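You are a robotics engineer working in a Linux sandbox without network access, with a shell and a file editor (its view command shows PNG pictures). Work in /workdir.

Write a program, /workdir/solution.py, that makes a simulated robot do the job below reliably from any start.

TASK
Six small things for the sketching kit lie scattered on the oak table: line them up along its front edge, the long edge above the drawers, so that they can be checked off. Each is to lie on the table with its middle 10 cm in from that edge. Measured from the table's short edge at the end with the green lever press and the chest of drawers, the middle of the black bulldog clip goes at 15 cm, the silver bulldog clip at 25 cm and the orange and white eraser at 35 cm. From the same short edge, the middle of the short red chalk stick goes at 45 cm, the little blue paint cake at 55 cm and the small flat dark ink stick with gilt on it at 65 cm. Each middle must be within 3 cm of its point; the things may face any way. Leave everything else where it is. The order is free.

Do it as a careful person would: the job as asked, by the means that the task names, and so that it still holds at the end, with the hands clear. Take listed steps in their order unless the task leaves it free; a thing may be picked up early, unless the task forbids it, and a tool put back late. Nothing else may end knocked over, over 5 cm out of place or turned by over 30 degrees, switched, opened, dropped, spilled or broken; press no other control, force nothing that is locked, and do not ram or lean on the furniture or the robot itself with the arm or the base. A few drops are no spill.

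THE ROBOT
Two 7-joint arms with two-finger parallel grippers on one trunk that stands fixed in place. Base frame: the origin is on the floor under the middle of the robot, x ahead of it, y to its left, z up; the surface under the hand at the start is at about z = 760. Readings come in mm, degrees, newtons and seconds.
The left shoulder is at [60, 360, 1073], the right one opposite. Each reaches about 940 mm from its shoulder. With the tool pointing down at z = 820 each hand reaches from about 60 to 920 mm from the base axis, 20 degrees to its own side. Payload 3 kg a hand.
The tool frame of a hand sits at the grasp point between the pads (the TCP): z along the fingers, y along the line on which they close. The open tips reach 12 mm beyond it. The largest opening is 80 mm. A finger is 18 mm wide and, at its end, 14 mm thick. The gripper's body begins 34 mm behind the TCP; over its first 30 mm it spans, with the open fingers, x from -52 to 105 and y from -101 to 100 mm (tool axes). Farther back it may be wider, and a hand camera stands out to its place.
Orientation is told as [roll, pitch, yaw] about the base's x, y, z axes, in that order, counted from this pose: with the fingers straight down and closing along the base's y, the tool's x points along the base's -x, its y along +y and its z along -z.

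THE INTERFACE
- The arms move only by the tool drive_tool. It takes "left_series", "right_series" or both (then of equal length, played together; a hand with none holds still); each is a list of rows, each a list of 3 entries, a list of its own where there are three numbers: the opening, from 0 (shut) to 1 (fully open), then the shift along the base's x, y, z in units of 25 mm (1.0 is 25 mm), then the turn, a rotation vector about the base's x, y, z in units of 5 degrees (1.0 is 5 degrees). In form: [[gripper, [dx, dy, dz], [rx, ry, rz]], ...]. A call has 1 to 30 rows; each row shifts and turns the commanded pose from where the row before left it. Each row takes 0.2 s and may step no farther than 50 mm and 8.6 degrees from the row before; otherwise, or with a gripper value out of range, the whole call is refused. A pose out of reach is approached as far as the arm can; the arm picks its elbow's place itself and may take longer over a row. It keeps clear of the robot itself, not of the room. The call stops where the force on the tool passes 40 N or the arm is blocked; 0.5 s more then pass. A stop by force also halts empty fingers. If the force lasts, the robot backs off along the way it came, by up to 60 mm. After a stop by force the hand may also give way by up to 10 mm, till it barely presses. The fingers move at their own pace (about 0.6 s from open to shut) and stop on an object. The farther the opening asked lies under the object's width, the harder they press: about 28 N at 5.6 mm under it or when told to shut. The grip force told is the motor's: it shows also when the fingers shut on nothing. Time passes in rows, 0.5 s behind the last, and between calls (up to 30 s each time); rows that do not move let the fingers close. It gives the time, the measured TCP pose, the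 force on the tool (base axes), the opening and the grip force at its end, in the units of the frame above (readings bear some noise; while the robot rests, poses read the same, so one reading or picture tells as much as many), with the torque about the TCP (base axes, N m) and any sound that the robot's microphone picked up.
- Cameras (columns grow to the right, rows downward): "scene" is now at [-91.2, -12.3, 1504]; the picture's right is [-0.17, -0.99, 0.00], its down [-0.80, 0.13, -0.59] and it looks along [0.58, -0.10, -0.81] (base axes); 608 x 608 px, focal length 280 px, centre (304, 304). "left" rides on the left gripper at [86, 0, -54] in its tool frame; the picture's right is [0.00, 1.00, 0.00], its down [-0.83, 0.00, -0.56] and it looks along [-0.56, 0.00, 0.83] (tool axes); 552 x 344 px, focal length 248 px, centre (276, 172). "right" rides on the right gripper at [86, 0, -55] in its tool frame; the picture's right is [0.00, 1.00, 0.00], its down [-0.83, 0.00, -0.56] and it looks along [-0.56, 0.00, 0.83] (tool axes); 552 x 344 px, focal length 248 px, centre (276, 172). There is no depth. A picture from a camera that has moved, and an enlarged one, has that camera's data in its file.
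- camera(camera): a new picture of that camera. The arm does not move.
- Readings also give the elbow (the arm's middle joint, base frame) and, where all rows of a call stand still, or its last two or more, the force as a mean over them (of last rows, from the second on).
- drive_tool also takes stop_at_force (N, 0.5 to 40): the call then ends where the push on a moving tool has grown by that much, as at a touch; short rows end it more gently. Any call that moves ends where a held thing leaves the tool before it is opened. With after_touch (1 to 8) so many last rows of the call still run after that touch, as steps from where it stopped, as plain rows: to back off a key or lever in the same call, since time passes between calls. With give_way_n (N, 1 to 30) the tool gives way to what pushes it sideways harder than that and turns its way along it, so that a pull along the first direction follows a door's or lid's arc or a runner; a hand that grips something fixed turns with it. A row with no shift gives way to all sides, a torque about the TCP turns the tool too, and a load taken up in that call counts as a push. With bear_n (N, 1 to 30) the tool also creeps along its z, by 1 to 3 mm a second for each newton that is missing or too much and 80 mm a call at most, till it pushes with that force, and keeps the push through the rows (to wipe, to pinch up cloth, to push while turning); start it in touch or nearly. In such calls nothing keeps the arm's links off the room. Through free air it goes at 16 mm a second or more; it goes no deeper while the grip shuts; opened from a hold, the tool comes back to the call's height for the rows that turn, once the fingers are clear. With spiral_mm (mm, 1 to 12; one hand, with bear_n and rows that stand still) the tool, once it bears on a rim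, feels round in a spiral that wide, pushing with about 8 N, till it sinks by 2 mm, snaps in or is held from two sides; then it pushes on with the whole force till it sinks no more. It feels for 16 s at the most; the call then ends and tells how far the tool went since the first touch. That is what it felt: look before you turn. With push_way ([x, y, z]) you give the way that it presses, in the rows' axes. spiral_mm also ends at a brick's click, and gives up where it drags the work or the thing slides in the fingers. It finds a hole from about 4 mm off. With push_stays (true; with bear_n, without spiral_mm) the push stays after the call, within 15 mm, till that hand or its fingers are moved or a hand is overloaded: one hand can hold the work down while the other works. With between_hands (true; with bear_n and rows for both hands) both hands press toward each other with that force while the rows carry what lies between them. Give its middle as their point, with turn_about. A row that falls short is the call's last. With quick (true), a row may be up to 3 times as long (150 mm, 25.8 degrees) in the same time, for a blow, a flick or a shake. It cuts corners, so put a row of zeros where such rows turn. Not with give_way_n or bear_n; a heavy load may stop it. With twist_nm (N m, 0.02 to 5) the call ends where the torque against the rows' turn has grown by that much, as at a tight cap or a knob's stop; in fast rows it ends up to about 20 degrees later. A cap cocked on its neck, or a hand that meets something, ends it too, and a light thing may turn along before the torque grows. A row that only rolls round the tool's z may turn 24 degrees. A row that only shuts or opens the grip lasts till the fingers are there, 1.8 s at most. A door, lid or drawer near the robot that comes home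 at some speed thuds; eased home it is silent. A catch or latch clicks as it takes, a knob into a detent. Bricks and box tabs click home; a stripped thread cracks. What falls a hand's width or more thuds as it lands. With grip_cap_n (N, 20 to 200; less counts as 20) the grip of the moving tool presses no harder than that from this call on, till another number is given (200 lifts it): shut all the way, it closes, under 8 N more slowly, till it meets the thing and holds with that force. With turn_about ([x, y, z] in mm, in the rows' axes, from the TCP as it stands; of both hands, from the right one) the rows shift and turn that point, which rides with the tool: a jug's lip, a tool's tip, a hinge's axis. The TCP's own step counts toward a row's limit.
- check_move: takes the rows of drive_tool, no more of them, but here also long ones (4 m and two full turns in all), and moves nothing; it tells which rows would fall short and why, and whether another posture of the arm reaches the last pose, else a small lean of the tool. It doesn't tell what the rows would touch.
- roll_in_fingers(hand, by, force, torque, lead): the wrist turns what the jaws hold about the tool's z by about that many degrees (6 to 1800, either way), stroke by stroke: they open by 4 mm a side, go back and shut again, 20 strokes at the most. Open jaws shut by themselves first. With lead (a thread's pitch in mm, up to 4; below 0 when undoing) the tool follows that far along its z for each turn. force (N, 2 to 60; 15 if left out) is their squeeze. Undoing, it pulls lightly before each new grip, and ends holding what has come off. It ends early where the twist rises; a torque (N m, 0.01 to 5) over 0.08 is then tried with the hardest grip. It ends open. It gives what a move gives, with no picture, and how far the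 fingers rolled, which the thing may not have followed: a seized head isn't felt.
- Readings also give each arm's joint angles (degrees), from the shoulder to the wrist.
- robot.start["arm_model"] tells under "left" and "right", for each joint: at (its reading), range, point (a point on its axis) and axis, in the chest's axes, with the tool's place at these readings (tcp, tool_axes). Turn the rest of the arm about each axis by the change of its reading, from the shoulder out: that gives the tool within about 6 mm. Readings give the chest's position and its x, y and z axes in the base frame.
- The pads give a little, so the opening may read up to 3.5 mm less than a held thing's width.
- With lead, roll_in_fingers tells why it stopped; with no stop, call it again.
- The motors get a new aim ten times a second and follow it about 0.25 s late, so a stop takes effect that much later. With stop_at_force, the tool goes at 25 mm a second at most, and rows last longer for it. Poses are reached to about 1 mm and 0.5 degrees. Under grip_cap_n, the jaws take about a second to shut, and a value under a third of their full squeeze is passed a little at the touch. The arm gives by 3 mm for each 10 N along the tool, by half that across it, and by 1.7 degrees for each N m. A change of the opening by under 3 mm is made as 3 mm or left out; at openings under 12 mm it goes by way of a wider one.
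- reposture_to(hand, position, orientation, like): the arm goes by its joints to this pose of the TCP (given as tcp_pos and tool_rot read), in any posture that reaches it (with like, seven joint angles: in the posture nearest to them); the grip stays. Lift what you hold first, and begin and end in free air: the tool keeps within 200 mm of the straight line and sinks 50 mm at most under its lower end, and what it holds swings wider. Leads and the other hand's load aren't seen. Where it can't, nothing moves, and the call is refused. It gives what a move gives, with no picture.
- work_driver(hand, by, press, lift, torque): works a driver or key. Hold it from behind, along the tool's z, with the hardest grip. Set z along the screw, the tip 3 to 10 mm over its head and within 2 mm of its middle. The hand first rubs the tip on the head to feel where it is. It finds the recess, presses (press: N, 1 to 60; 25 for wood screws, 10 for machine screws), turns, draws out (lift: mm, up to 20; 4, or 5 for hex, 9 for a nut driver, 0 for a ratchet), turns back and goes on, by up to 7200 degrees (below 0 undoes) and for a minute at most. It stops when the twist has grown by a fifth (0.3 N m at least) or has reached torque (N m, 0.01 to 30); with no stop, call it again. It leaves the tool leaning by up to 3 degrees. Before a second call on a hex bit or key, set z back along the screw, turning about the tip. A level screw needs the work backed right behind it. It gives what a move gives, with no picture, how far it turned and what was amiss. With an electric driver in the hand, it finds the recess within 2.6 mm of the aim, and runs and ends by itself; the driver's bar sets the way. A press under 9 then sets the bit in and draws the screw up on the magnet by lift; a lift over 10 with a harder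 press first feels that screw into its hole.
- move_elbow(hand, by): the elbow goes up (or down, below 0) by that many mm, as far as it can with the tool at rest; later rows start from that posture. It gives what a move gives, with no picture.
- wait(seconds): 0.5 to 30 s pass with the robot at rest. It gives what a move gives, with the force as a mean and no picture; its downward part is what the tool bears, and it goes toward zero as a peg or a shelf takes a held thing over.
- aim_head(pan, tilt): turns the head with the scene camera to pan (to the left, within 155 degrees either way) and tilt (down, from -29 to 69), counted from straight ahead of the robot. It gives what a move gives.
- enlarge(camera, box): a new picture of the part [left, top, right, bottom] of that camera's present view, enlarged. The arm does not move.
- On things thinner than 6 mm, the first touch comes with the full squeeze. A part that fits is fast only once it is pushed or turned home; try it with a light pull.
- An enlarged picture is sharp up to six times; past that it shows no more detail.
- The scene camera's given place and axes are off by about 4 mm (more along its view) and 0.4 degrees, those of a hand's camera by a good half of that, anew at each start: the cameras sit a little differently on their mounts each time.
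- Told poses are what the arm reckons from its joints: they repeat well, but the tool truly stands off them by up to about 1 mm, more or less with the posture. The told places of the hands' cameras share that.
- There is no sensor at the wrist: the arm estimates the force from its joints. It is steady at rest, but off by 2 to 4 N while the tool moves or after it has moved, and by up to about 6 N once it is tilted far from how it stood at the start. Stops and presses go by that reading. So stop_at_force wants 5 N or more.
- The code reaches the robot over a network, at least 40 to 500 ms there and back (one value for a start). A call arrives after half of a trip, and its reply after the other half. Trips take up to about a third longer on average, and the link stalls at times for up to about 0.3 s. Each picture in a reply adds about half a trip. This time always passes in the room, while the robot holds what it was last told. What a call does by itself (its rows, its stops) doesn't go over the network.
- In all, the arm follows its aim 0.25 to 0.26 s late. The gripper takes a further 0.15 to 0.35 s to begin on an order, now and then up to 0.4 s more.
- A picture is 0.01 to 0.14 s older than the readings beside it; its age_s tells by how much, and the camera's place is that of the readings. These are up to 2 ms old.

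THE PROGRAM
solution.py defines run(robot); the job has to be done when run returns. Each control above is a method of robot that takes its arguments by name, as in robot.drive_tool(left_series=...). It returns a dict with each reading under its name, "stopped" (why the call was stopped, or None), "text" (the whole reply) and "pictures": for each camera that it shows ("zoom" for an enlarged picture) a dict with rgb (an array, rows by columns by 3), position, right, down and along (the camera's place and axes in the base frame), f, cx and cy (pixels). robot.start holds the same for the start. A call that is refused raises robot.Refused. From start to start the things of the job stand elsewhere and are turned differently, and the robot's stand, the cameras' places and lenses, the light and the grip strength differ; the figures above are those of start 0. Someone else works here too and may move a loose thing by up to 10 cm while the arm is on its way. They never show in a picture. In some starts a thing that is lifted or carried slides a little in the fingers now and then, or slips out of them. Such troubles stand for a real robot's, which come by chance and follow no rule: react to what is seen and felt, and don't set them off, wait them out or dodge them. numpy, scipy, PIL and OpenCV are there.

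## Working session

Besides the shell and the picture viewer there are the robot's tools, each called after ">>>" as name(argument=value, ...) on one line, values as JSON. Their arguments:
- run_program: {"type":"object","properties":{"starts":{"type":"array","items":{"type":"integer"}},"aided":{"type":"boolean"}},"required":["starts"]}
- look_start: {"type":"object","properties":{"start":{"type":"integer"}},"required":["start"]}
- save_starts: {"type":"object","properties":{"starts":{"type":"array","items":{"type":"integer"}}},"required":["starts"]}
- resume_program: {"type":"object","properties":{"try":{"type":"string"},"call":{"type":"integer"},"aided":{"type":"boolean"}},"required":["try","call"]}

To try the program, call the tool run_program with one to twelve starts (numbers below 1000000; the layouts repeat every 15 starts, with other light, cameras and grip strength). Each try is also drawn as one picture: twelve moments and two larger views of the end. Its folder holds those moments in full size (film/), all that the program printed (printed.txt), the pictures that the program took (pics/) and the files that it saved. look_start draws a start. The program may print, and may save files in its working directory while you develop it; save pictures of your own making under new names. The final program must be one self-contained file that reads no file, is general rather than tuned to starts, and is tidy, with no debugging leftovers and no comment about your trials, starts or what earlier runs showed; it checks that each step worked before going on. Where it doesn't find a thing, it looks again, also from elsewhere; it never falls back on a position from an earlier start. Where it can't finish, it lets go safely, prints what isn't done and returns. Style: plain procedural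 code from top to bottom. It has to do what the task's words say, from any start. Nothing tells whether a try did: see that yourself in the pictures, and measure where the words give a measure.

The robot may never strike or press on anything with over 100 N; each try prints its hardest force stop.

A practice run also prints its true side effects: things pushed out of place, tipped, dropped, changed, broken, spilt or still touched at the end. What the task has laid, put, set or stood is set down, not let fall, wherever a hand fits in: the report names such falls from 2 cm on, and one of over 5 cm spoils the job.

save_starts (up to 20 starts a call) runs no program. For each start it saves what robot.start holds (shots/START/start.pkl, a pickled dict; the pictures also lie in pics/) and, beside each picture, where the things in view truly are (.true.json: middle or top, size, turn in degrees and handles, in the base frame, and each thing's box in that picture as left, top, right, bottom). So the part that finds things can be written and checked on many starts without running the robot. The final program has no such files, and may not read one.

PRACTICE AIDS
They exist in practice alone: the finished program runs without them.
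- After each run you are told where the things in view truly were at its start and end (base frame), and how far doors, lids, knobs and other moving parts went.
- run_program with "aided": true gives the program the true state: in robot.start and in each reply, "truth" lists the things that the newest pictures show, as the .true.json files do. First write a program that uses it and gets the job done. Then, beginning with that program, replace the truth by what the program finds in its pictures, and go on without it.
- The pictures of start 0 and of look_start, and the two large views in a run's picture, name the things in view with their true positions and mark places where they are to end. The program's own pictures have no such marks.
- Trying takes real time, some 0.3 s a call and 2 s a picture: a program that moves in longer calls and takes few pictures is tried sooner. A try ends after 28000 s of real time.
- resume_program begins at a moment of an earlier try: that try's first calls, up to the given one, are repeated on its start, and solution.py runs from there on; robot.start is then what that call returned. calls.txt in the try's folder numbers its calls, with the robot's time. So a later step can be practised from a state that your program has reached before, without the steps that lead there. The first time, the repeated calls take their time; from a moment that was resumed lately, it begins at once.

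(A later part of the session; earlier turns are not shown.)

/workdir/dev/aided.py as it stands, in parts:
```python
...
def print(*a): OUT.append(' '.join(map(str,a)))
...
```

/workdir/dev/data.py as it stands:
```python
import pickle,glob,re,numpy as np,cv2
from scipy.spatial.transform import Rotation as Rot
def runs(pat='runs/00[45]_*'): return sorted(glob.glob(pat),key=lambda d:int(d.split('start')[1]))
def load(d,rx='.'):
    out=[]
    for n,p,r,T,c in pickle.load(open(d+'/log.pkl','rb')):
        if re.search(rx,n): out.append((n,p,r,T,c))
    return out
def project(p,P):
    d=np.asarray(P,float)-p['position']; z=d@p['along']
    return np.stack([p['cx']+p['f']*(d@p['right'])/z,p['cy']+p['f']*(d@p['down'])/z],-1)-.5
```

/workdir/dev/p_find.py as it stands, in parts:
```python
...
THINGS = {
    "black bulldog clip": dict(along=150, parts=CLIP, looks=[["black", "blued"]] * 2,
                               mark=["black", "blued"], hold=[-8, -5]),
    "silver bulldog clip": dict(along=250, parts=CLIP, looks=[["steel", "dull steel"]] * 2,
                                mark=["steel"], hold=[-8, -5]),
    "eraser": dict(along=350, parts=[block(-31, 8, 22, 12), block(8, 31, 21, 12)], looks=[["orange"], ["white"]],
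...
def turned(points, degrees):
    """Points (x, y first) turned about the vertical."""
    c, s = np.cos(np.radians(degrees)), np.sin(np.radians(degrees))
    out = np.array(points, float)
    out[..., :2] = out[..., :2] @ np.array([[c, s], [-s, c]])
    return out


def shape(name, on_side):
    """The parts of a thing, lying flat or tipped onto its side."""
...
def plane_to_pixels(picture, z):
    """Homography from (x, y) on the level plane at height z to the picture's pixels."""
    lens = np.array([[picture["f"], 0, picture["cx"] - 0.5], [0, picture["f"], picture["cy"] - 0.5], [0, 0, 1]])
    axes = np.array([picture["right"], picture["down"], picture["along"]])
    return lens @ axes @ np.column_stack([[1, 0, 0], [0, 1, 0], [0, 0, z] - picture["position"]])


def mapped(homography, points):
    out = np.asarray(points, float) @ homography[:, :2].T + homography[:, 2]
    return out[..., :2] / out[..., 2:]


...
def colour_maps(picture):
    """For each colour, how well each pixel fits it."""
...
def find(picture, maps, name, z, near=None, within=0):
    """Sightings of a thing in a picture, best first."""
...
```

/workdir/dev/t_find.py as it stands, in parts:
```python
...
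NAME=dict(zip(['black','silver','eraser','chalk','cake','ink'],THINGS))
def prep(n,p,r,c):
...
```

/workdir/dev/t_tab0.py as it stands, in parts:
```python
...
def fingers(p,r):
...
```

View /workdir/view/t.png

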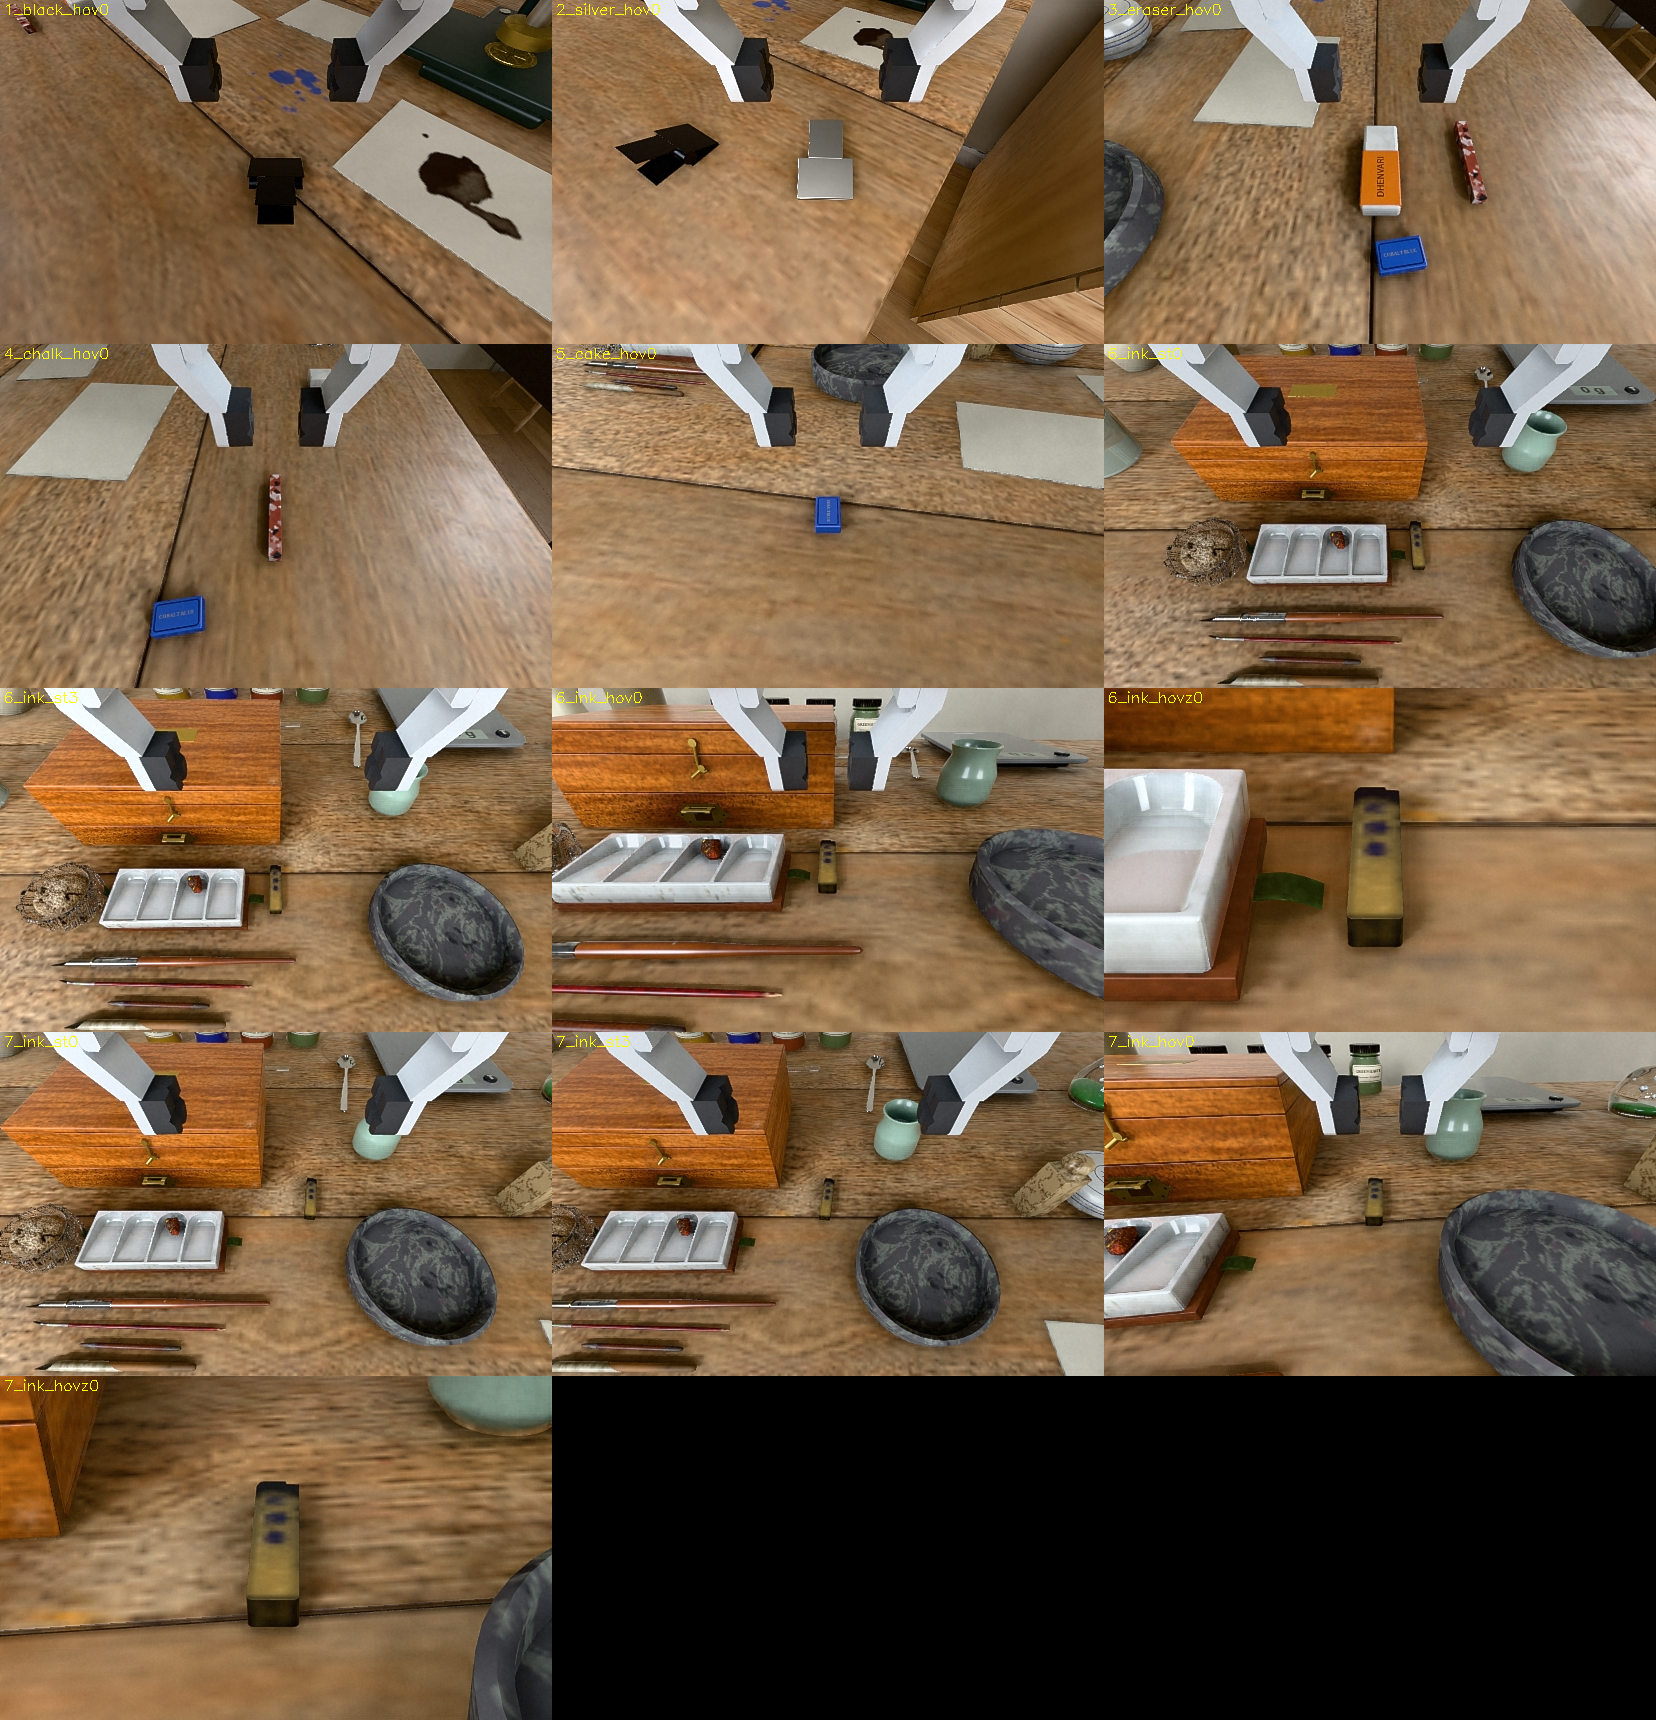

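```bash
cd /workdir && cat > dev/t_pad.py <<'E'
import sys,time; sys.path.insert(0,'dev')
from t_tab0 import fingers
from t_find import prep,NAME
from data import *
from p_find import *
def sideways(p,r,h):
    R=Rot.from_euler('xyz',r[h+'_tool_rot'],degrees=True); o=r[h+'_opening']/2
    grey=np.log(p['rgb'].astype(np.float32).mean(2)+12)
    edges=cv2.GaussianBlur(cv2.Sobel(grey,-1,1,0),(0,0),.8)
    box=project(p,R.apply([(x,o+y,z) for x in(-9,9) for y in(0,15) for z in(-12,5)])+r[h+'_tcp_pos'])
    (l,t),(rr,b)=np.floor(box.min(0)).astype(int)-4,np.ceil(box.max(0)).astype(int)+4
    m=cv2.matchTemplate(-edges[t-4:b+4,::-1][:,l-30:rr+30].copy(),edges[t:b,l:rr].copy(),cv2.TM_CCORR_NORMED).max(0)
    k=m.argmax(); k2=k+(.5*(m[k-1]-m[k+1])/(m[k-1]-2*m[k]+m[k+1]) if 0<k<len(m)-1 else 0)
    depth=(np.array(r[h+'_tcp_pos'])+R.apply([0,0,3])-p['position'])@p['along']
    return (k2-30)/2*depth/p['f'],m[k]
if __name__=='__main__':
  E=[]
  for d in runs():
    L=load(d); est={'left':[],'right':[]}; err={'left':[],'right':[]}
    for n,p,r,T,c in L:
        if p['rgb'].shape[0]>400 or 'z' in n.split('_')[-1]: continue
        h=min(('left','right'),key=lambda h:np.linalg.norm(p['position']-r[h+'_tcp_pos']))
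        if r[h+'_opening']>79: est[h].append(sideways(p,r,h))
        if 'hov' in n:
            k=n.split('_')[1]; prep(n,p,r,c); s=find(p,colour_maps(p),NAME[k],760,T[k][0][:2],20)
            if s: err[h].append(((s[0]['at']-T[k][0][:2])@p['right'][:2]))
    for h in est:
        e=np.array(est[h]); print(d[-7:],h,'pad',np.median(e[:,0]).round(2),np.ptp(e[:,0]).round(2),e[:,1].min().round(2),'err',np.round(err[h],1)); E+=[(np.median(e[:,0]),x) for x in err[h]]
  E=np.array(E); print(E[:,1].std(),np.polyfit(E[:,0],E[:,1],1),(E[:,1]+E[:,0]).std(),abs(E[:,1]+E[:,0]).max())
E
python3 dev/t_pad.py
```

```text
_start0 left pad 0.56 0.05 0.72 err [ 0.  -0.5 -0.   1.5]
_start0 right pad 0.26 0.04 0.75 err [-0.7  0.7]
_start1 left pad 1.27 0.04 0.7 err [-4.  -0.5 -3.7 -3. ]
_start1 right pad 1.35 0.08 0.7 err [-2.4 -0.6]
_start2 left pad 0.22 0.03 0.73 err [-0.   0.5 -0.4  2.5  1.5]
_start2 right pad -0.03 0.06 0.75 err [ 1.4 -0.4  0.6]
_start3 left pad -0.11 0.03 0.73 err [-1.  -1.  -1.1  1.   1.9]
_start3 right pad -0.0 0.05 0.73 err [ 0.8 -0.2]
_start4 left pad 1.17 0.05 0.68 err [-0.  -0.5 -1.9 -2.5]
_start4 right pad -2.94 0.12 0.54 err [3.5 3.5]
_start5 left pad -1.04 0.03 0.75 err [3. 1.]
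_start5 right pad 0.43 0.05 0.68 err [-0.  -0.4 -1.  -0.5]
_start6 left pad -0.03 0.02 0.72 err [-1.5 -1.   0.6  0.5 -0.1]
_start6 right pad -0.74 0.05 0.76 err [0.8 0.4]
_start7 left pad 0.65 0.03 0.68 err [ 1.  1.  1. -1.]
_start7 right pad -0.62 0.03 0.72 err [1.7 2.6]
_start8 left pad -2.2 0.07 0.69 err [2.9 1. ]
_start8 right pad 1.11 0.16 0.62 err [-0.4 -1.  -2.  -2. ]
_start9 left pad -0.31 0.04 0.71 err [ 1.5 -1.3 -1. ]
_start9 right pad -1.38 0.08 0.65 err [0.6 0.4 0.5]
start10 left pad -2.22 0.13 0.74 err [ 1.9  2.5  2.9 -0. ]
start10 right pad -0.02 0.05 0.72 err [ 0.1 -0.1]
start11 left pad 0.81 0.07 0.67 err [-1.5 -1.  -0.5 -0.5]
start11 right pad 0.85 0.07 0.63 err [-1.2 -0.6]
start12 left pad -3.05 0.16 0.59 err [4.  2.5 2.5]
start12 right pad -1.85 0.08 0.59 err [3.6 1.8 1. ]
1.6471545994728665 [-1.01855316  0.05935448] 1.0864746944946548 2.7129869302217666
```

```bash
cd /workdir && cat > dev/p_relief.py <<'E'
from p_find import *

def texture(picture):
    logs = np.log(picture["rgb"].astype(np.float32) + 12)
    return (cv2.GaussianBlur(logs, (0, 0), 0.7) - cv2.GaussianBlur(logs, (0, 0), 3)) * picture["clear"][..., None]


def relief(pictures, z):
    """Points (x, y, z) that stand above the table, from pictures taken a little apart."""
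    main, *others = pictures
    size = main["rgb"].shape[1::-1]
    window = lambda image: cv2.GaussianBlur(image.sum(2), (0, 0), 2.2)
    first = texture(main)
    energy = window(first * first) + 3e-4
    heights = np.r_[-4:30:1.5, 30:112:2.0]
    fits = []
    for other in others:
        second = texture(other)
        fit = []
        for height in heights:
            warp = plane_to_pixels(other, z + height) @ np.linalg.inv(plane_to_pixels(main, z + height))
            moved = cv2.warpPerspective(second, warp, size, flags=cv2.INTER_LINEAR | cv2.WARP_INVERSE_MAP)
            fit.append(window(first * moved) / np.sqrt(energy * (window(moved * moved) + 3e-4)))
        fits.append(fit)
    fits = np.array(fits)
    fit = fits.mean(0)
    best = fit.argmax(0)
    return heights, fits, fit, best
E
cat > dev/t_rel.py <<'E'
import sys,time; sys.path.insert(0,'dev')
from t_tab0 import fingers
from data import *
from p_relief import *
ims=[]
for d in runs():
    if int(d.split('start')[1]) not in (0,2,6,7): continue
    L=load(d,r'^\d_ink_st\d'); L=[e for e in L if e[0][0]==L[0][0][0]]
    V=[fingers(p,r) for n,p,r,T,_ in L][::-1]
    for p in V: p['clear']=p['seen']
    t=time.time(); hs,fits,fit,best=relief(V,760); print(d,time.time()-t,[round(hs[f.reshape(len(hs),-1).mean(1).argmax()],1) for f in fits],[(p['position']-V[0]['position']).round(1).tolist() for p in V[1:]])
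    H=hs[best]; ok=(fit.max(0)>.6)&(fit.max(0)-fit[hs<3].max(0)>.1)
    im=cv2.applyColorMap((np.sqrt(np.clip(H,0,100))*25).astype(np.uint8),cv2.COLORMAP_TURBO)*ok[...,None]
    ims.append(np.hstack([V[0]['rgb'][::-1,::-1,::-1],im[::-1,::-1]]))
cv2.imwrite('view/t.png',np.vstack(ims))
E
python3 dev/t_rel.py
```

```text
runs/005_start0 2.164400339126587 [np.float64(5.0), np.float64(8.0), np.float64(9.5)] [[-35.9, -1.4, -1.6], [0.1, -34.9, -1.3], [-0.9, 34.0, -1.1]]
runs/004_start2 2.1520190238952637 [np.float64(3.5), np.float64(8.0), np.float64(9.5)] [[-36.8, -0.7, 0.2], [-0.8, -35.2, 0.1], [-0.2, 34.2, 0.2]]
runs/005_start6 1.9765493869781494 [np.float64(-1.0), np.float64(-1.0), np.float64(-4.0)] [[-35.1, -1.4, -1.9], [-1.2, -35.8, -0.6], [-0.4, 34.5, -1.3]]
runs/005_start7 2.005103826522827 [np.float64(2.0), np.float64(3.5), np.float64(9.5)] [[-35.9, 1.6, -0.1], [-1.2, -35.1, -0.8], [-0.1, 34.5, -0.1]]
```

View /workdir/view/t.png

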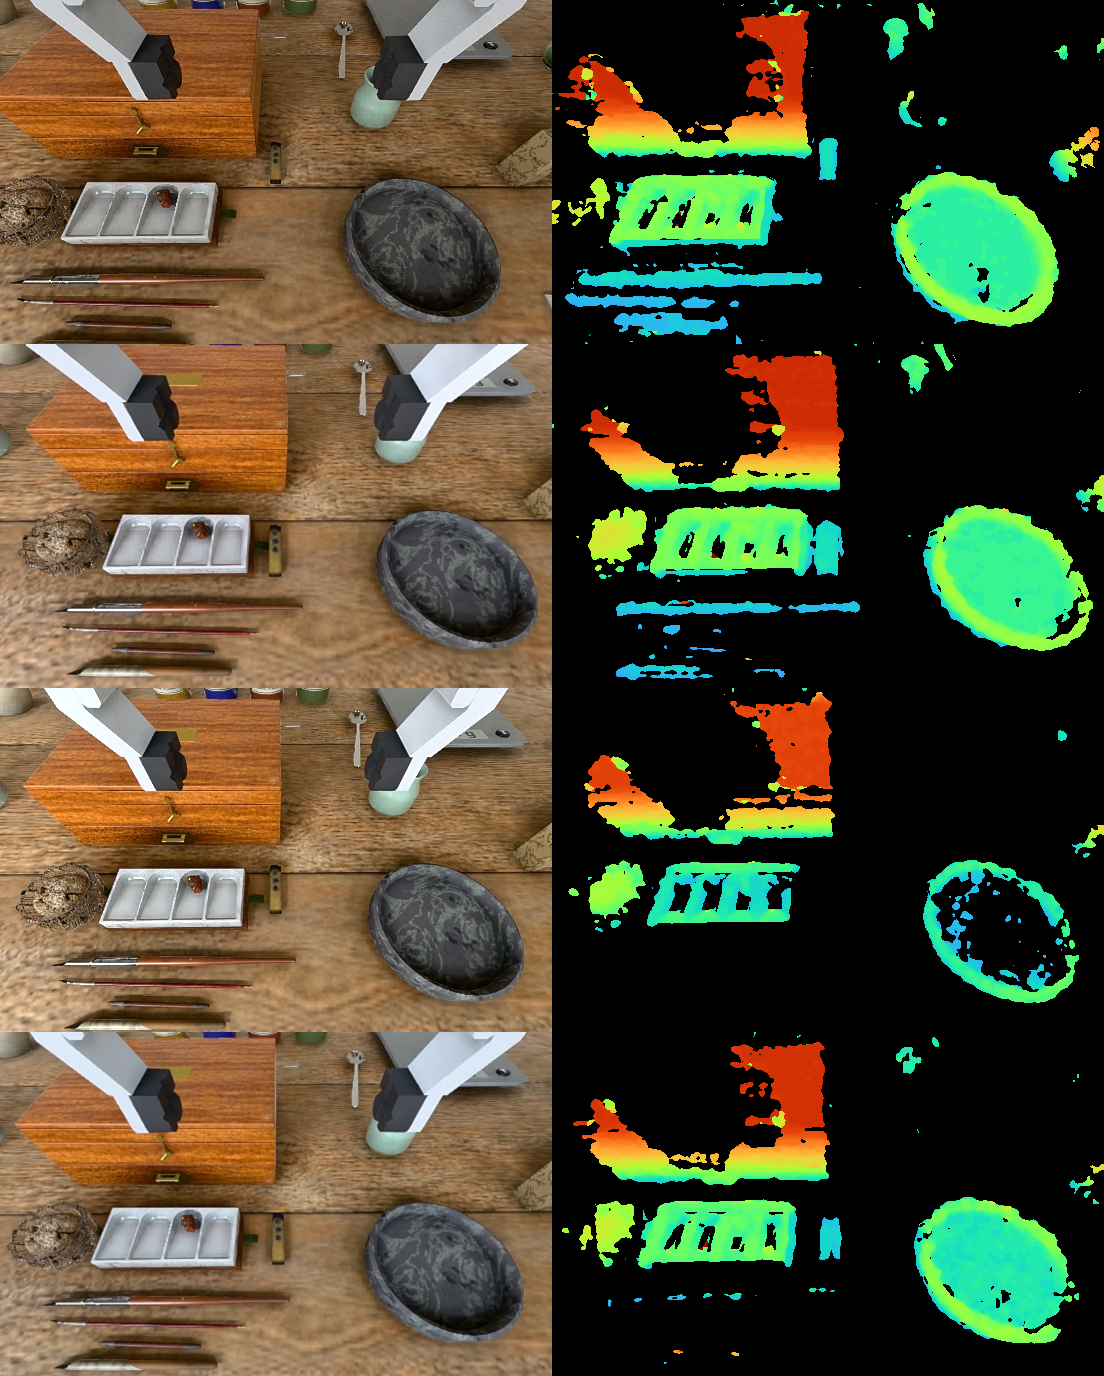

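```bash
cd /workdir && cat > dev/p_relief.py <<'E'
from p_find import *

def texture(picture):
    """The fine detail of a picture in each colour, without soft shadows."""
    logs = np.log(picture["rgb"].astype(np.float32) + 12)
    return (cv2.GaussianBlur(logs, (0, 0), 0.7) - cv2.GaussianBlur(logs, (0, 0), 3)) * picture["clear"][..., None]


def warped(image, homography):
    return cv2.warpPerspective(image, homography, image.shape[1::-1], flags=cv2.INTER_LINEAR | cv2.WARP_INVERSE_MAP)


def table_slip(main, other, z):
    """The small shift of the table's plane between two pictures that the told poses leave over."""
    to_main, to_other = plane_to_pixels(main, z), plane_to_pixels(other, z)
    first, second = (np.clip(texture(p).mean(2) * 400 + 128, 0, 255).astype(np.uint8) for p in (main, other))
    second = warped(second, to_other @ np.linalg.inv(to_main))
    here = (np.argwhere(main["clear"][::10, ::10])[:, ::-1] * 10).astype(np.float32)
    there, found, _ = cv2.calcOpticalFlowPyrLK(first, second, here, None, winSize=(15, 15), maxLevel=1)
    here, there = (mapped(np.linalg.inv(to_main), p[found[:, 0] > 0]) for p in (here, there))
    slip, _ = cv2.estimateAffinePartial2D(here, there, ransacReprojThreshold=0.35)
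    return np.eye(3) if slip is None else np.vstack([slip, [0, 0, 1]])


def relief(pictures, z):
    """Points (x, y, z) that stand above the table, from pictures taken a little apart."""
    main, *others = pictures
    heights = z + np.r_[-1.5:30:1.5, 30:125:2.0]
    window = lambda image: cv2.GaussianBlur(image[..., 0] + image[..., 1] + image[..., 2], (0, 0), 2.0)
    first = texture(main)
    energy = window(first * first) + 3e-4
    fits = []
    for other in others:
        second, slip = texture(other), table_slip(main, other, z)
        moved = (warped(second, plane_to_pixels(other, h) @ slip @ np.linalg.inv(plane_to_pixels(main, h))) for h in heights)
        fits.append([window(first * m) / np.sqrt(energy * (window(m * m) + 3e-4)) for m in moved])
    fit = np.sort(fits, 0)[-2:].mean(0)
    top, level = fit.max(0), heights[fit.argmax(0)]
    raised = (top > 0.7) & (level > z + 2.5) & (top > fit[:3].max(0) + 0.06)
    steady = np.abs(level - ndimage.median_filter(level, 7)) < 3
    raised = ndimage.binary_opening(raised & steady, iterations=2)
    rows, columns = np.nonzero(raised[::2, ::2])
    rays = (np.outer(2 * columns + 0.5 - main["cx"], main["right"]) + np.outer(2 * rows + 0.5 - main["cy"], main["down"])
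            + main["f"] * main["along"])
    drop = level[2 * rows, 2 * columns] - main["position"][2]
    return main["position"] + rays * (drop / rays[:, 2])[:, None],(level-z,raised)
E
cat > dev/t_rel.py <<'E'
import sys,time; sys.path.insert(0,'dev')
from t_tab0 import fingers
from data import *
from p_relief import *
ims=[]
for arg in sys.argv[1:]:
    s,k=arg.split(':'); d=[d for d in runs() if d.endswith('start'+s)][0]
    L=load(d,r'^\d_'+k+r'_st\d'); L=[e for e in L if e[0][0]==L[0][0][0]][-3:]
    V=[fingers(p,r) for n,p,r,T,_ in L][::-1]; T=L[0][3]; c=L[0][4]
    for p in V: p['clear']=p['seen']
    t=time.time(); P,(H,ok)=relief(V,760); print(d,time.time()-t,len(P))
    col=lambda H:cv2.applyColorMap((np.sqrt(np.clip(H,0,100))*25).astype(np.uint8),cv2.COLORMAP_TURBO)
    im=col(H)*ok[...,None]
    plan=np.zeros((344,400,3),np.uint8); o=T[k][0][:2]
    f=lambda q:(int(200-(q[1]-o[1])*1.5),int(172-(q[0]-o[0])*1.5))
    P=P[P[:,2].argsort()]
    for q,cc in zip(P,col(P[:,2:]-760)[:,0]): cv2.circle(plan,f(q),1,cc.tolist(),-1)
    for kk,name in zip(['black','silver','eraser','chalk','cake','ink'],THINGS):
        for part in THINGS[name]['parts']:
            cv2.polylines(plan,[cv2.convexHull(np.array([f(q) for q in turned(part,T[kk][1])[:,:2]+T[kk][0][:2]]))],True,(255,255,255))
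    ims.append(np.hstack([V[0]['rgb'][::-1,::-1,::-1],im[::-1,::-1],plan]))
cv2.imwrite('view/t.png',np.vstack(ims))
E
python3 dev/t_rel.py 0:ink 2:ink 6:ink 6:silver 1:eraser
```

```text
runs/005_start0 2.5257456302642822 10324
runs/004_start2 2.3035171031951904 10818
runs/005_start6 2.078031063079834 10949
runs/005_start6 2.1385061740875244 2069
runs/005_start1 2.3052725791931152 2652
```

View /workdir/view/t.png

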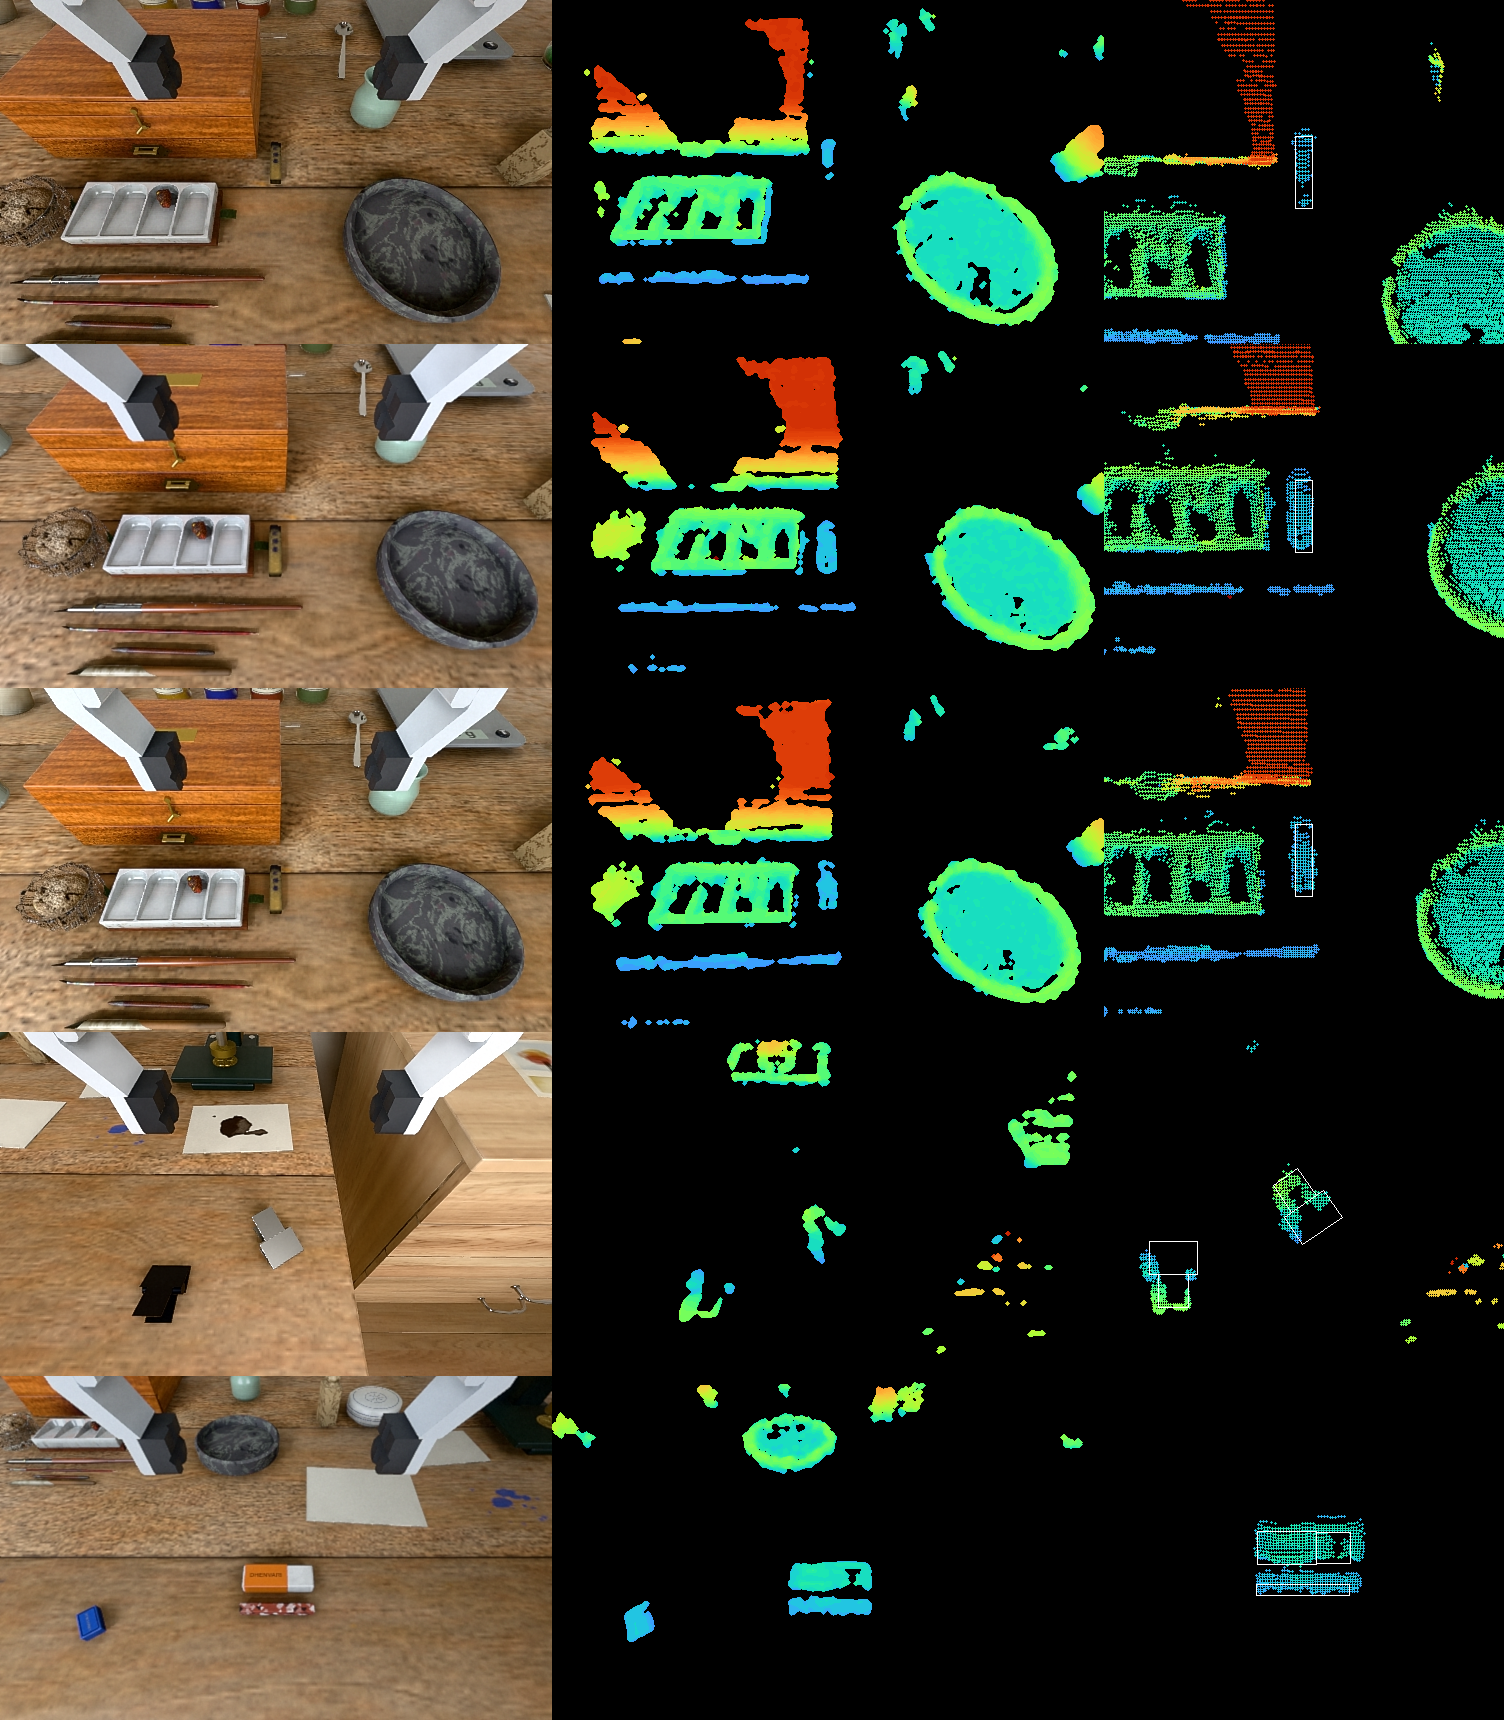

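```bash
cd /workdir && python3 - <<'E'
import re,glob,numpy as np
rows=[]
for f in sorted(glob.glob('runs/005*/out.txt')):
    for l in open(f):
        m=re.match(r'\s+go (\w+) \[\s*(\S+)\s+(\S+)\s+766\.\s*\] \[\s*(\S+)\s+(\S+)\s+(\S+?)\s*\] err \[\s*(\S+)\s+(\S+)\s+(\S+?)\s*\] \[.*?\] (.*) F (\[.*?\])',l)
        if m: rows.append((m[1],float(m[2]),float(m[3]),float(m[5]),766+float(m[9]),m[10][:40],m[11]))
for h in('left','right'):
  for t in(0,-20):
    z=np.array([r[4] for r in rows if r[0]==h and r[3]==t])
    if len(z): print(h,t,len(z),np.percentile(z,[0,10,50,90,100]).round(1))
print([r for r in rows if 'changed' not in r[5]])
E
sed -n 1,14p runs/005_start6/out.txt | cut -c1-260
cat > solution.py <<'E'
import numpy as np
def run(robot):
    for rows in ([[1,[0,0,-4],[0,0,0]]], [[1,[10.5,0,-10.8],[0,0,0]]], [[1,[16,0,-10.8],[0,0,0]]],[[1,[-4,-8,-10],[0,0,27]]],[[1,[-4,-8,-10],[0,0,-27]]]):
        r=robot.check_move(left_series=rows); print({k:v for k,v in r.items()})
E
```

```text
left 0 33 [771.8 772.1 772.4 772.8 773. ]
left -20 10 [774.3 774.4 774.6 775.7 776.2]
right 0 30 [772.1 772.2 772.4 772.8 773.5]
[('right', 532.9, -155.5, 0.0, 772.7, 'stopped in row 9 (right hand): the force', '[0.9, -0.5, 1.1]'), ('right', 612.5, -355.1, 0.0, 772.8, 'stopped in row 7 (right hand): the force', '[0.2, -1.0, 1.3]'), ('left', 562.0, 102.0, 0.0, 772.8, 'stopped in row 8 (left hand): the force ', '[-1.4, 0.3, 2.3]'), ('left', 595.0, 118.0, 0.0, 773.0, 'stopped in row 7 (left hand): the force ', '[-0.6, 0.9, 2.2]'), ('left', 619.0, 257.0, 0.0, 772.9, 'stopped in row 7 (left hand): the force ', '[1.0, 1.1, 0.6]'), ('left', 868.0, 274.0, -20.0, 775.2, 'stopped in row 5 (left hand): the force ', '[-0.3, -0.9, 0.6]'), ('right', 492.1, -93.3, 0.0, 772.3, 'stopped in row 7 (right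 hand): the force', '[-2.5, 0.4, 0.5]'), ('right', 486.7, -282.1, 0.0, 772.4, 'stopped in row 8 (right hand): the force', '[-0.5, 0.8, 0.2]'), ('left', 553.0, 162.0, 0.0, 772.8, 'stopped in row 7 (left hand): the force ', '[1.4, 0.2, -1.3]'), ('left', 525.0, 163.0, 0.0, 772.5, 'stopped in row 8 (left hand): the force ', '[0.6, 0.8, -0.6]'), ('left', 513.0, 315.0, 0.0, 772.5, 'stopped in row 8 (left hand): the force ', '[0.6, 0.9, -0.1]'), ('left', 773.0, 336.0, -20.0, 774.8, 'stopped in row 7 (left hand): the force ', '[1.4, 0.0, 1.1]'), ('right', 475.6, -142.4, 0.0, 772.1, 'stopped in row 8 (right hand): the force', '[-1.4, 0.0, -0.4]'), ('right', 502.3, -211.6, 0.0, 772.1, 'stopped in row 8 (right hand): the force', '[0.0, 0.7, -0.7]'), ('left', 479.0, 216.0, 0.0, 771.9, 'stopped in row 8 (left hand): the force ', '[1.3, 1.1, 1.2]'), ('left', 446.0, 132.0, 0.0, 772.1, 'stopped in row 9 (left hand): the force ', '[-0.6, 0.8, 1.1]'), ('left', 536.0, 202.0, 0.0, 771.9, 'stopped in row 8 (left hand): the force ', '[-0.2, 0.8, 2.3]'), ('left', 614.0, 283.0, 0.0, 771.8, 'stopped in row 8 (left hand): the force ', '[-0.1, 0.8, 2.2]'), ('right', 511.3, -121.6, 0.0, 772.2, 'stopped in row 8 (right hand): the force', '[-0.5, -0.5, 0.2]'), ('right', 511.6, -241.0, 0.0, 772.2, 'stopped in row 7 (right hand): the force', '[1.0, 0.5, 0.0]'), ('left', 519.0, 164.0, 0.0, 772.4, 'stopped in row 9 (left hand): the force ', '[0.7, 0.7, 1.1]'), ('left', 429.0, 85.0, 0.0, 772.2, 'stopped in row 8 (left hand): the force ', '[0.6, 0.5, 0.8]'), ('left', 450.0, 195.0, 0.0, 772.5, 'stopped in row 7 (left hand): the force ', '[0.2, 0.0, 0.2]'), ('left', 609.0, 246.0, 0.0, 772.5, 'stopped in row 7 (left hand): the force ', '[1.0, 0.6, 0.6]'), ('right', 522.6, -132.0, 0.0, 772.8, 'stopped in row 8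 (right hand): the force', '[-0.5, -1.1, 1.1]'), ('right', 484.4, -207.9, 0.0, 772.8, 'stopped in row 7 (right hand): the force', '[-1.3, -0.6, 1.4]'), ('right', 540.0, 27.0, 0.0, 772.9, 'stopped in row 8 (right hand): the force', '[-1.7, -0.8, 1.0]'), ('left', 462.0, 88.0, 0.0, 772.4, 'stopped in row 7 (left hand): the force ', '[-1.1, -1.1, -0.3]'), ('left', 464.0, 207.0, 0.0, 772.5, 'stopped in row 7 (left hand): the force ', '[-0.2, 1.5, -0.8]'), ('left', 731.0, 239.0, -20.0, 775.6, 'stopped in row 7 (left hand): the force ', '[-1.1, 0.0, 0.3]'), ('right', 524.5, -107.4, 0.0, 772.4, 'stopped in row 9 (right hand): the force', '[0.5, 0.3, -0.3]'), ('right', 531.9, -339.4, 0.0, 772.4, 'stopped in row 7 (right hand): the force', '[1.5, -0.5, 0.0]'), ('left', 599.0, 44.0, 0.0, 772.3, 'stopped in row 8 (left hand): the force ', '[0.6, 0.7, 1.3]'), ('left', 571.0, -45.0, 0.0, 772.2, 'stopped in row 9 (left hand): the force ', '[-0.9, 0.3, 0.4]'), ('left', 562.0, 103.0, 0.0, 772.4, 'stopped in row 7 (left hand): the force ', '[0.0, 1.0, 1.3]'), ('left', 764.0, 225.0, -20.0, 774.5, 'stopped in row 7 (left hand): the force ', '[0.0, -0.4, 0.7]'), ('left', 800.0, 192.0, -20.0, 774.4, 'stopped in row 7 (left hand): the force ', '[-0.4, 0.9, 1.6]'), ('right', 500.3, -213.1, 0.0, 772.2, 'stopped in row 8 (right hand): the force', '[-3.0, 1.9, 1.3]'), ('right', 565.7, -354.4, 0.0, 772.2, 'stopped in row 7 (right hand): the force', '[-3.5, 1.3, 0.5]'), ('left', 597.0, 77.0, 0.0, 772.2, 'stopped in row 9 (left hand): the force ', '[0.2, -0.2, 0.0]'), ('left', 536.0, 27.0, 0.0, 772.3, 'stopped in row 8 (left hand): the force ', '[0.9, 0.4, 0.9]'), ('left', 554.0, 132.0, 0.0, 772.1, 'stopped in row 8 (left hand): the force ', '[1.0, 1.3, -0.7]'), ('left', 799.0, 223.0, -20.0, 774.4, 'stopped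 in row 8 (left hand): the force ', '[-0.7, -0.3, 0.0]'), ('right', 475.7, -182.6, 0.0, 772.5, 'stopped in row 8 (right hand): the force', '[1.7, 3.6, -0.5]'), ('right', 488.7, -408.3, 0.0, 772.4, 'stopped in row 8 (right hand): the force', '[-0.5, 2.2, -0.4]'), ('right', 511.0, 36.0, 0.0, 772.4, 'stopped in row 8 (right hand): the force', '[0.9, 2.0, 0.6]'), ('right', 537.0, -123.0, 0.0, 772.4, 'stopped in row 6 (right hand): the force', '[0.8, 1.4, -0.6]'), ('left', 541.0, 185.0, 0.0, 772.7, 'stopped in row 8 (left hand): the force ', '[1.2, -0.1, -0.5]'), ('left', 795.0, 207.0, -20.0, 774.8, 'stopped in row 7 (left hand): the force ', '[0.7, 2.2, 0.6]'), ('right', 629.5, -261.1, 0.0, 773.5, 'stopped in row 8 (right hand): the force', '[0.0, -1.6, 2.0]'), ('right', 545.4, -389.5, 0.0, 772.2, 'stopped in row 7 (right hand): the force', '[0.9, -0.1, 1.1]'), ('left', 625.0, 70.0, 0.0, 772.5, 'stopped in row 8 (left hand): the force ', '[2.2, 1.8, 0.2]'), ('left', 568.0, 62.0, 0.0, 772.2, 'stopped in row 9 (left hand): the force ', '[1.7, -0.4, -0.7]'), ('left', 615.0, 124.0, 0.0, 772.4, 'stopped in row 7 (left hand): the force ', '[2.4, 0.3, 1.4]'), ('left', 861.0, 193.0, -20.0, 774.5, 'stopped in row 7 (left hand): the force ', '[1.8, 2.0, 0.3]'), ('right', 613.0, -194.9, 0.0, 772.7, 'stopped in row 8 (right hand): the force', '[0.1, 0.7, -0.9]'), ('right', 625.3, -378.3, 0.0, 772.4, 'stopped in row 8 (right hand): the force', '[-1.1, -0.2, -1.3]'), ('left', 627.0, 108.0, 0.0, 772.4, 'stopped in row 9 (left hand): the force ', '[-1.2, -2.1, 1.0]'), ('left', 591.0, 51.0, 0.0, 772.5, 'stopped in row 7 (left hand): the force ', '[-0.7, 0.8, 0.7]'), ('left', 629.0, 172.0, 0.0, 772.3, 'stopped in row 8 (left hand): the force ', '[-1.3, -0.1, 2.3]'), ('left', 824.0, 241.0, -20.0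, 776.2, 'stopped in row 6 (left hand): the force ', '[-2.1, -0.4, 1.9]'), ('right', 488.9, -193.5, 0.0, 772.3, 'stopped in row 8 (right hand): the force', '[0.5, -1.0, 1.1]'), ('right', 524.0, -380.4, 0.0, 772.5, 'stopped in row 7 (right hand): the force', '[0.0, -0.4, 0.9]'), ('right', 541.0, 31.0, 0.0, 772.4, 'stopped in row 9 (right hand): the force', '[-0.1, 0.2, -0.7]'), ('right', 594.0, -141.0, 0.0, 772.5, 'stopped in row 8 (right hand): the force', '[-0.2, 0.5, 0.4]'), ('left', 543.0, 146.0, 0.0, 772.1, 'stopped in row 7 (left hand): the force ', '[0.0, 0.4, 1.6]'), ('left', 804.0, 210.0, -20.0, 774.3, 'stopped in row 6 (left hand): the force ', '[-0.4, 1.2, 1.5]'), ('right', 416.8, -272.8, 0.0, 772.5, 'stopped in row 7 (right hand): the force', '[-0.8, -0.5, 1.2]'), ('right', 471.3, -458.5, 0.0, 772.7, 'stopped in row 8 (right hand): the force', '[-0.3, 0.3, -0.2]'), ('right', 482.0, 16.0, 0.0, 772.8, 'stopped in row 8 (right hand): the force', '[-1.0, 0.2, 1.4]'), ('left', 340.0, -6.0, 0.0, 772.7, 'stopped in row 7 (left hand): the force ', '[1.3, -0.7, -0.1]'), ('left', 494.0, 133.0, 0.0, 772.7, 'stopped in row 8 (left hand): the force ', '[-0.4, 0.6, 0.2]'), ('left', 644.0, 158.0, 0.0, 772.5, 'stopped in row 8 (left hand): the force ', '[-0.2, 0.7, 0.4]')]
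{'eraser': (array([625.,  70., 766.]), -90.0, 0), 'chalk': (array([568.,  62., 764.]), -90.0, 0), 'cake': (array([615., 124., 764.]), -171.0, 0), 'ink': (array([838., 248., 764.]), 0.0, 0), 'black': (array([ 624., -267.,  765.]), -133.0, 0), 'silver': (array([
black right [ 624. -267.  765.] -133.0
  go right [ 629.5 -261.1  800. ] [ 0.  0. 47.] err [0.  0.1 0.3] [-0.1, 0.0, 46.8] None F [1.0, -0.1, 1.3] open 44.1 0.0 32.0
  go right [ 629.5 -261.1  780. ] [ 0.  0. 47.] err [-0.8 -0.4 -0.2] [-0.1, 0.0, 46.8] None F [0.6, -0.6, 1.3] open 44.1 0.0 33.5
  go right [ 629.5 -261.1  766. ] [ 0.  0. 47.] err [ 0.8 -0.5  7.5] [-0.2, 0.0, 47.3] stopped in row 8 (right hand): the force on the tool changed by as much as was asked; the commanded pose now lies on the row's line, as far along as the tool got F [0.0, -1.
  go right [ 629.5 -261.1  775. ] [ 0.  0. 47.] err [-0.8  0.4 -1.3] [0.3, 0.0, 46.9] None F [0.6, -1.5, 1.4] open 44.1 0.0 36.7
  shut [628.7, -260.7, 774.2] 31.6 20.4 [1.1, -0.8, 1.3] None
  go right [ 629.5 -261.1  805. ] [ 0.  0. 47.] err [ 0.9 -0.7  0.3] [0.3, 0.0, 46.9] None F [-0.4, 0.3, -0.7] open 31.6 19.8 39.9
  held (array([ 624., -267.,  796.]), -133.0, 0)
  go right [ 513. -300.  805.] [0 0 0] err [-1.3  0.2  0.8] [-0.4, -0.1, -0.1] None F [1.6, 0.3, 0.1] open 31.6 20.2 42.3
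  carried (array([ 504., -299.,  797.]), 180.0, 0)
  go right [ 513. -300.  775.] [0 0 0] err [ 1.   0.6 -0.4] [0.1, 0.0, -0.1] None F [0.8, 0.6, 0.4] open 31.6 20.3 44.6
  open 44.5
  put (array([ 505., -298.,  765.]), 180.0, 0) [ 505. -300.]
```

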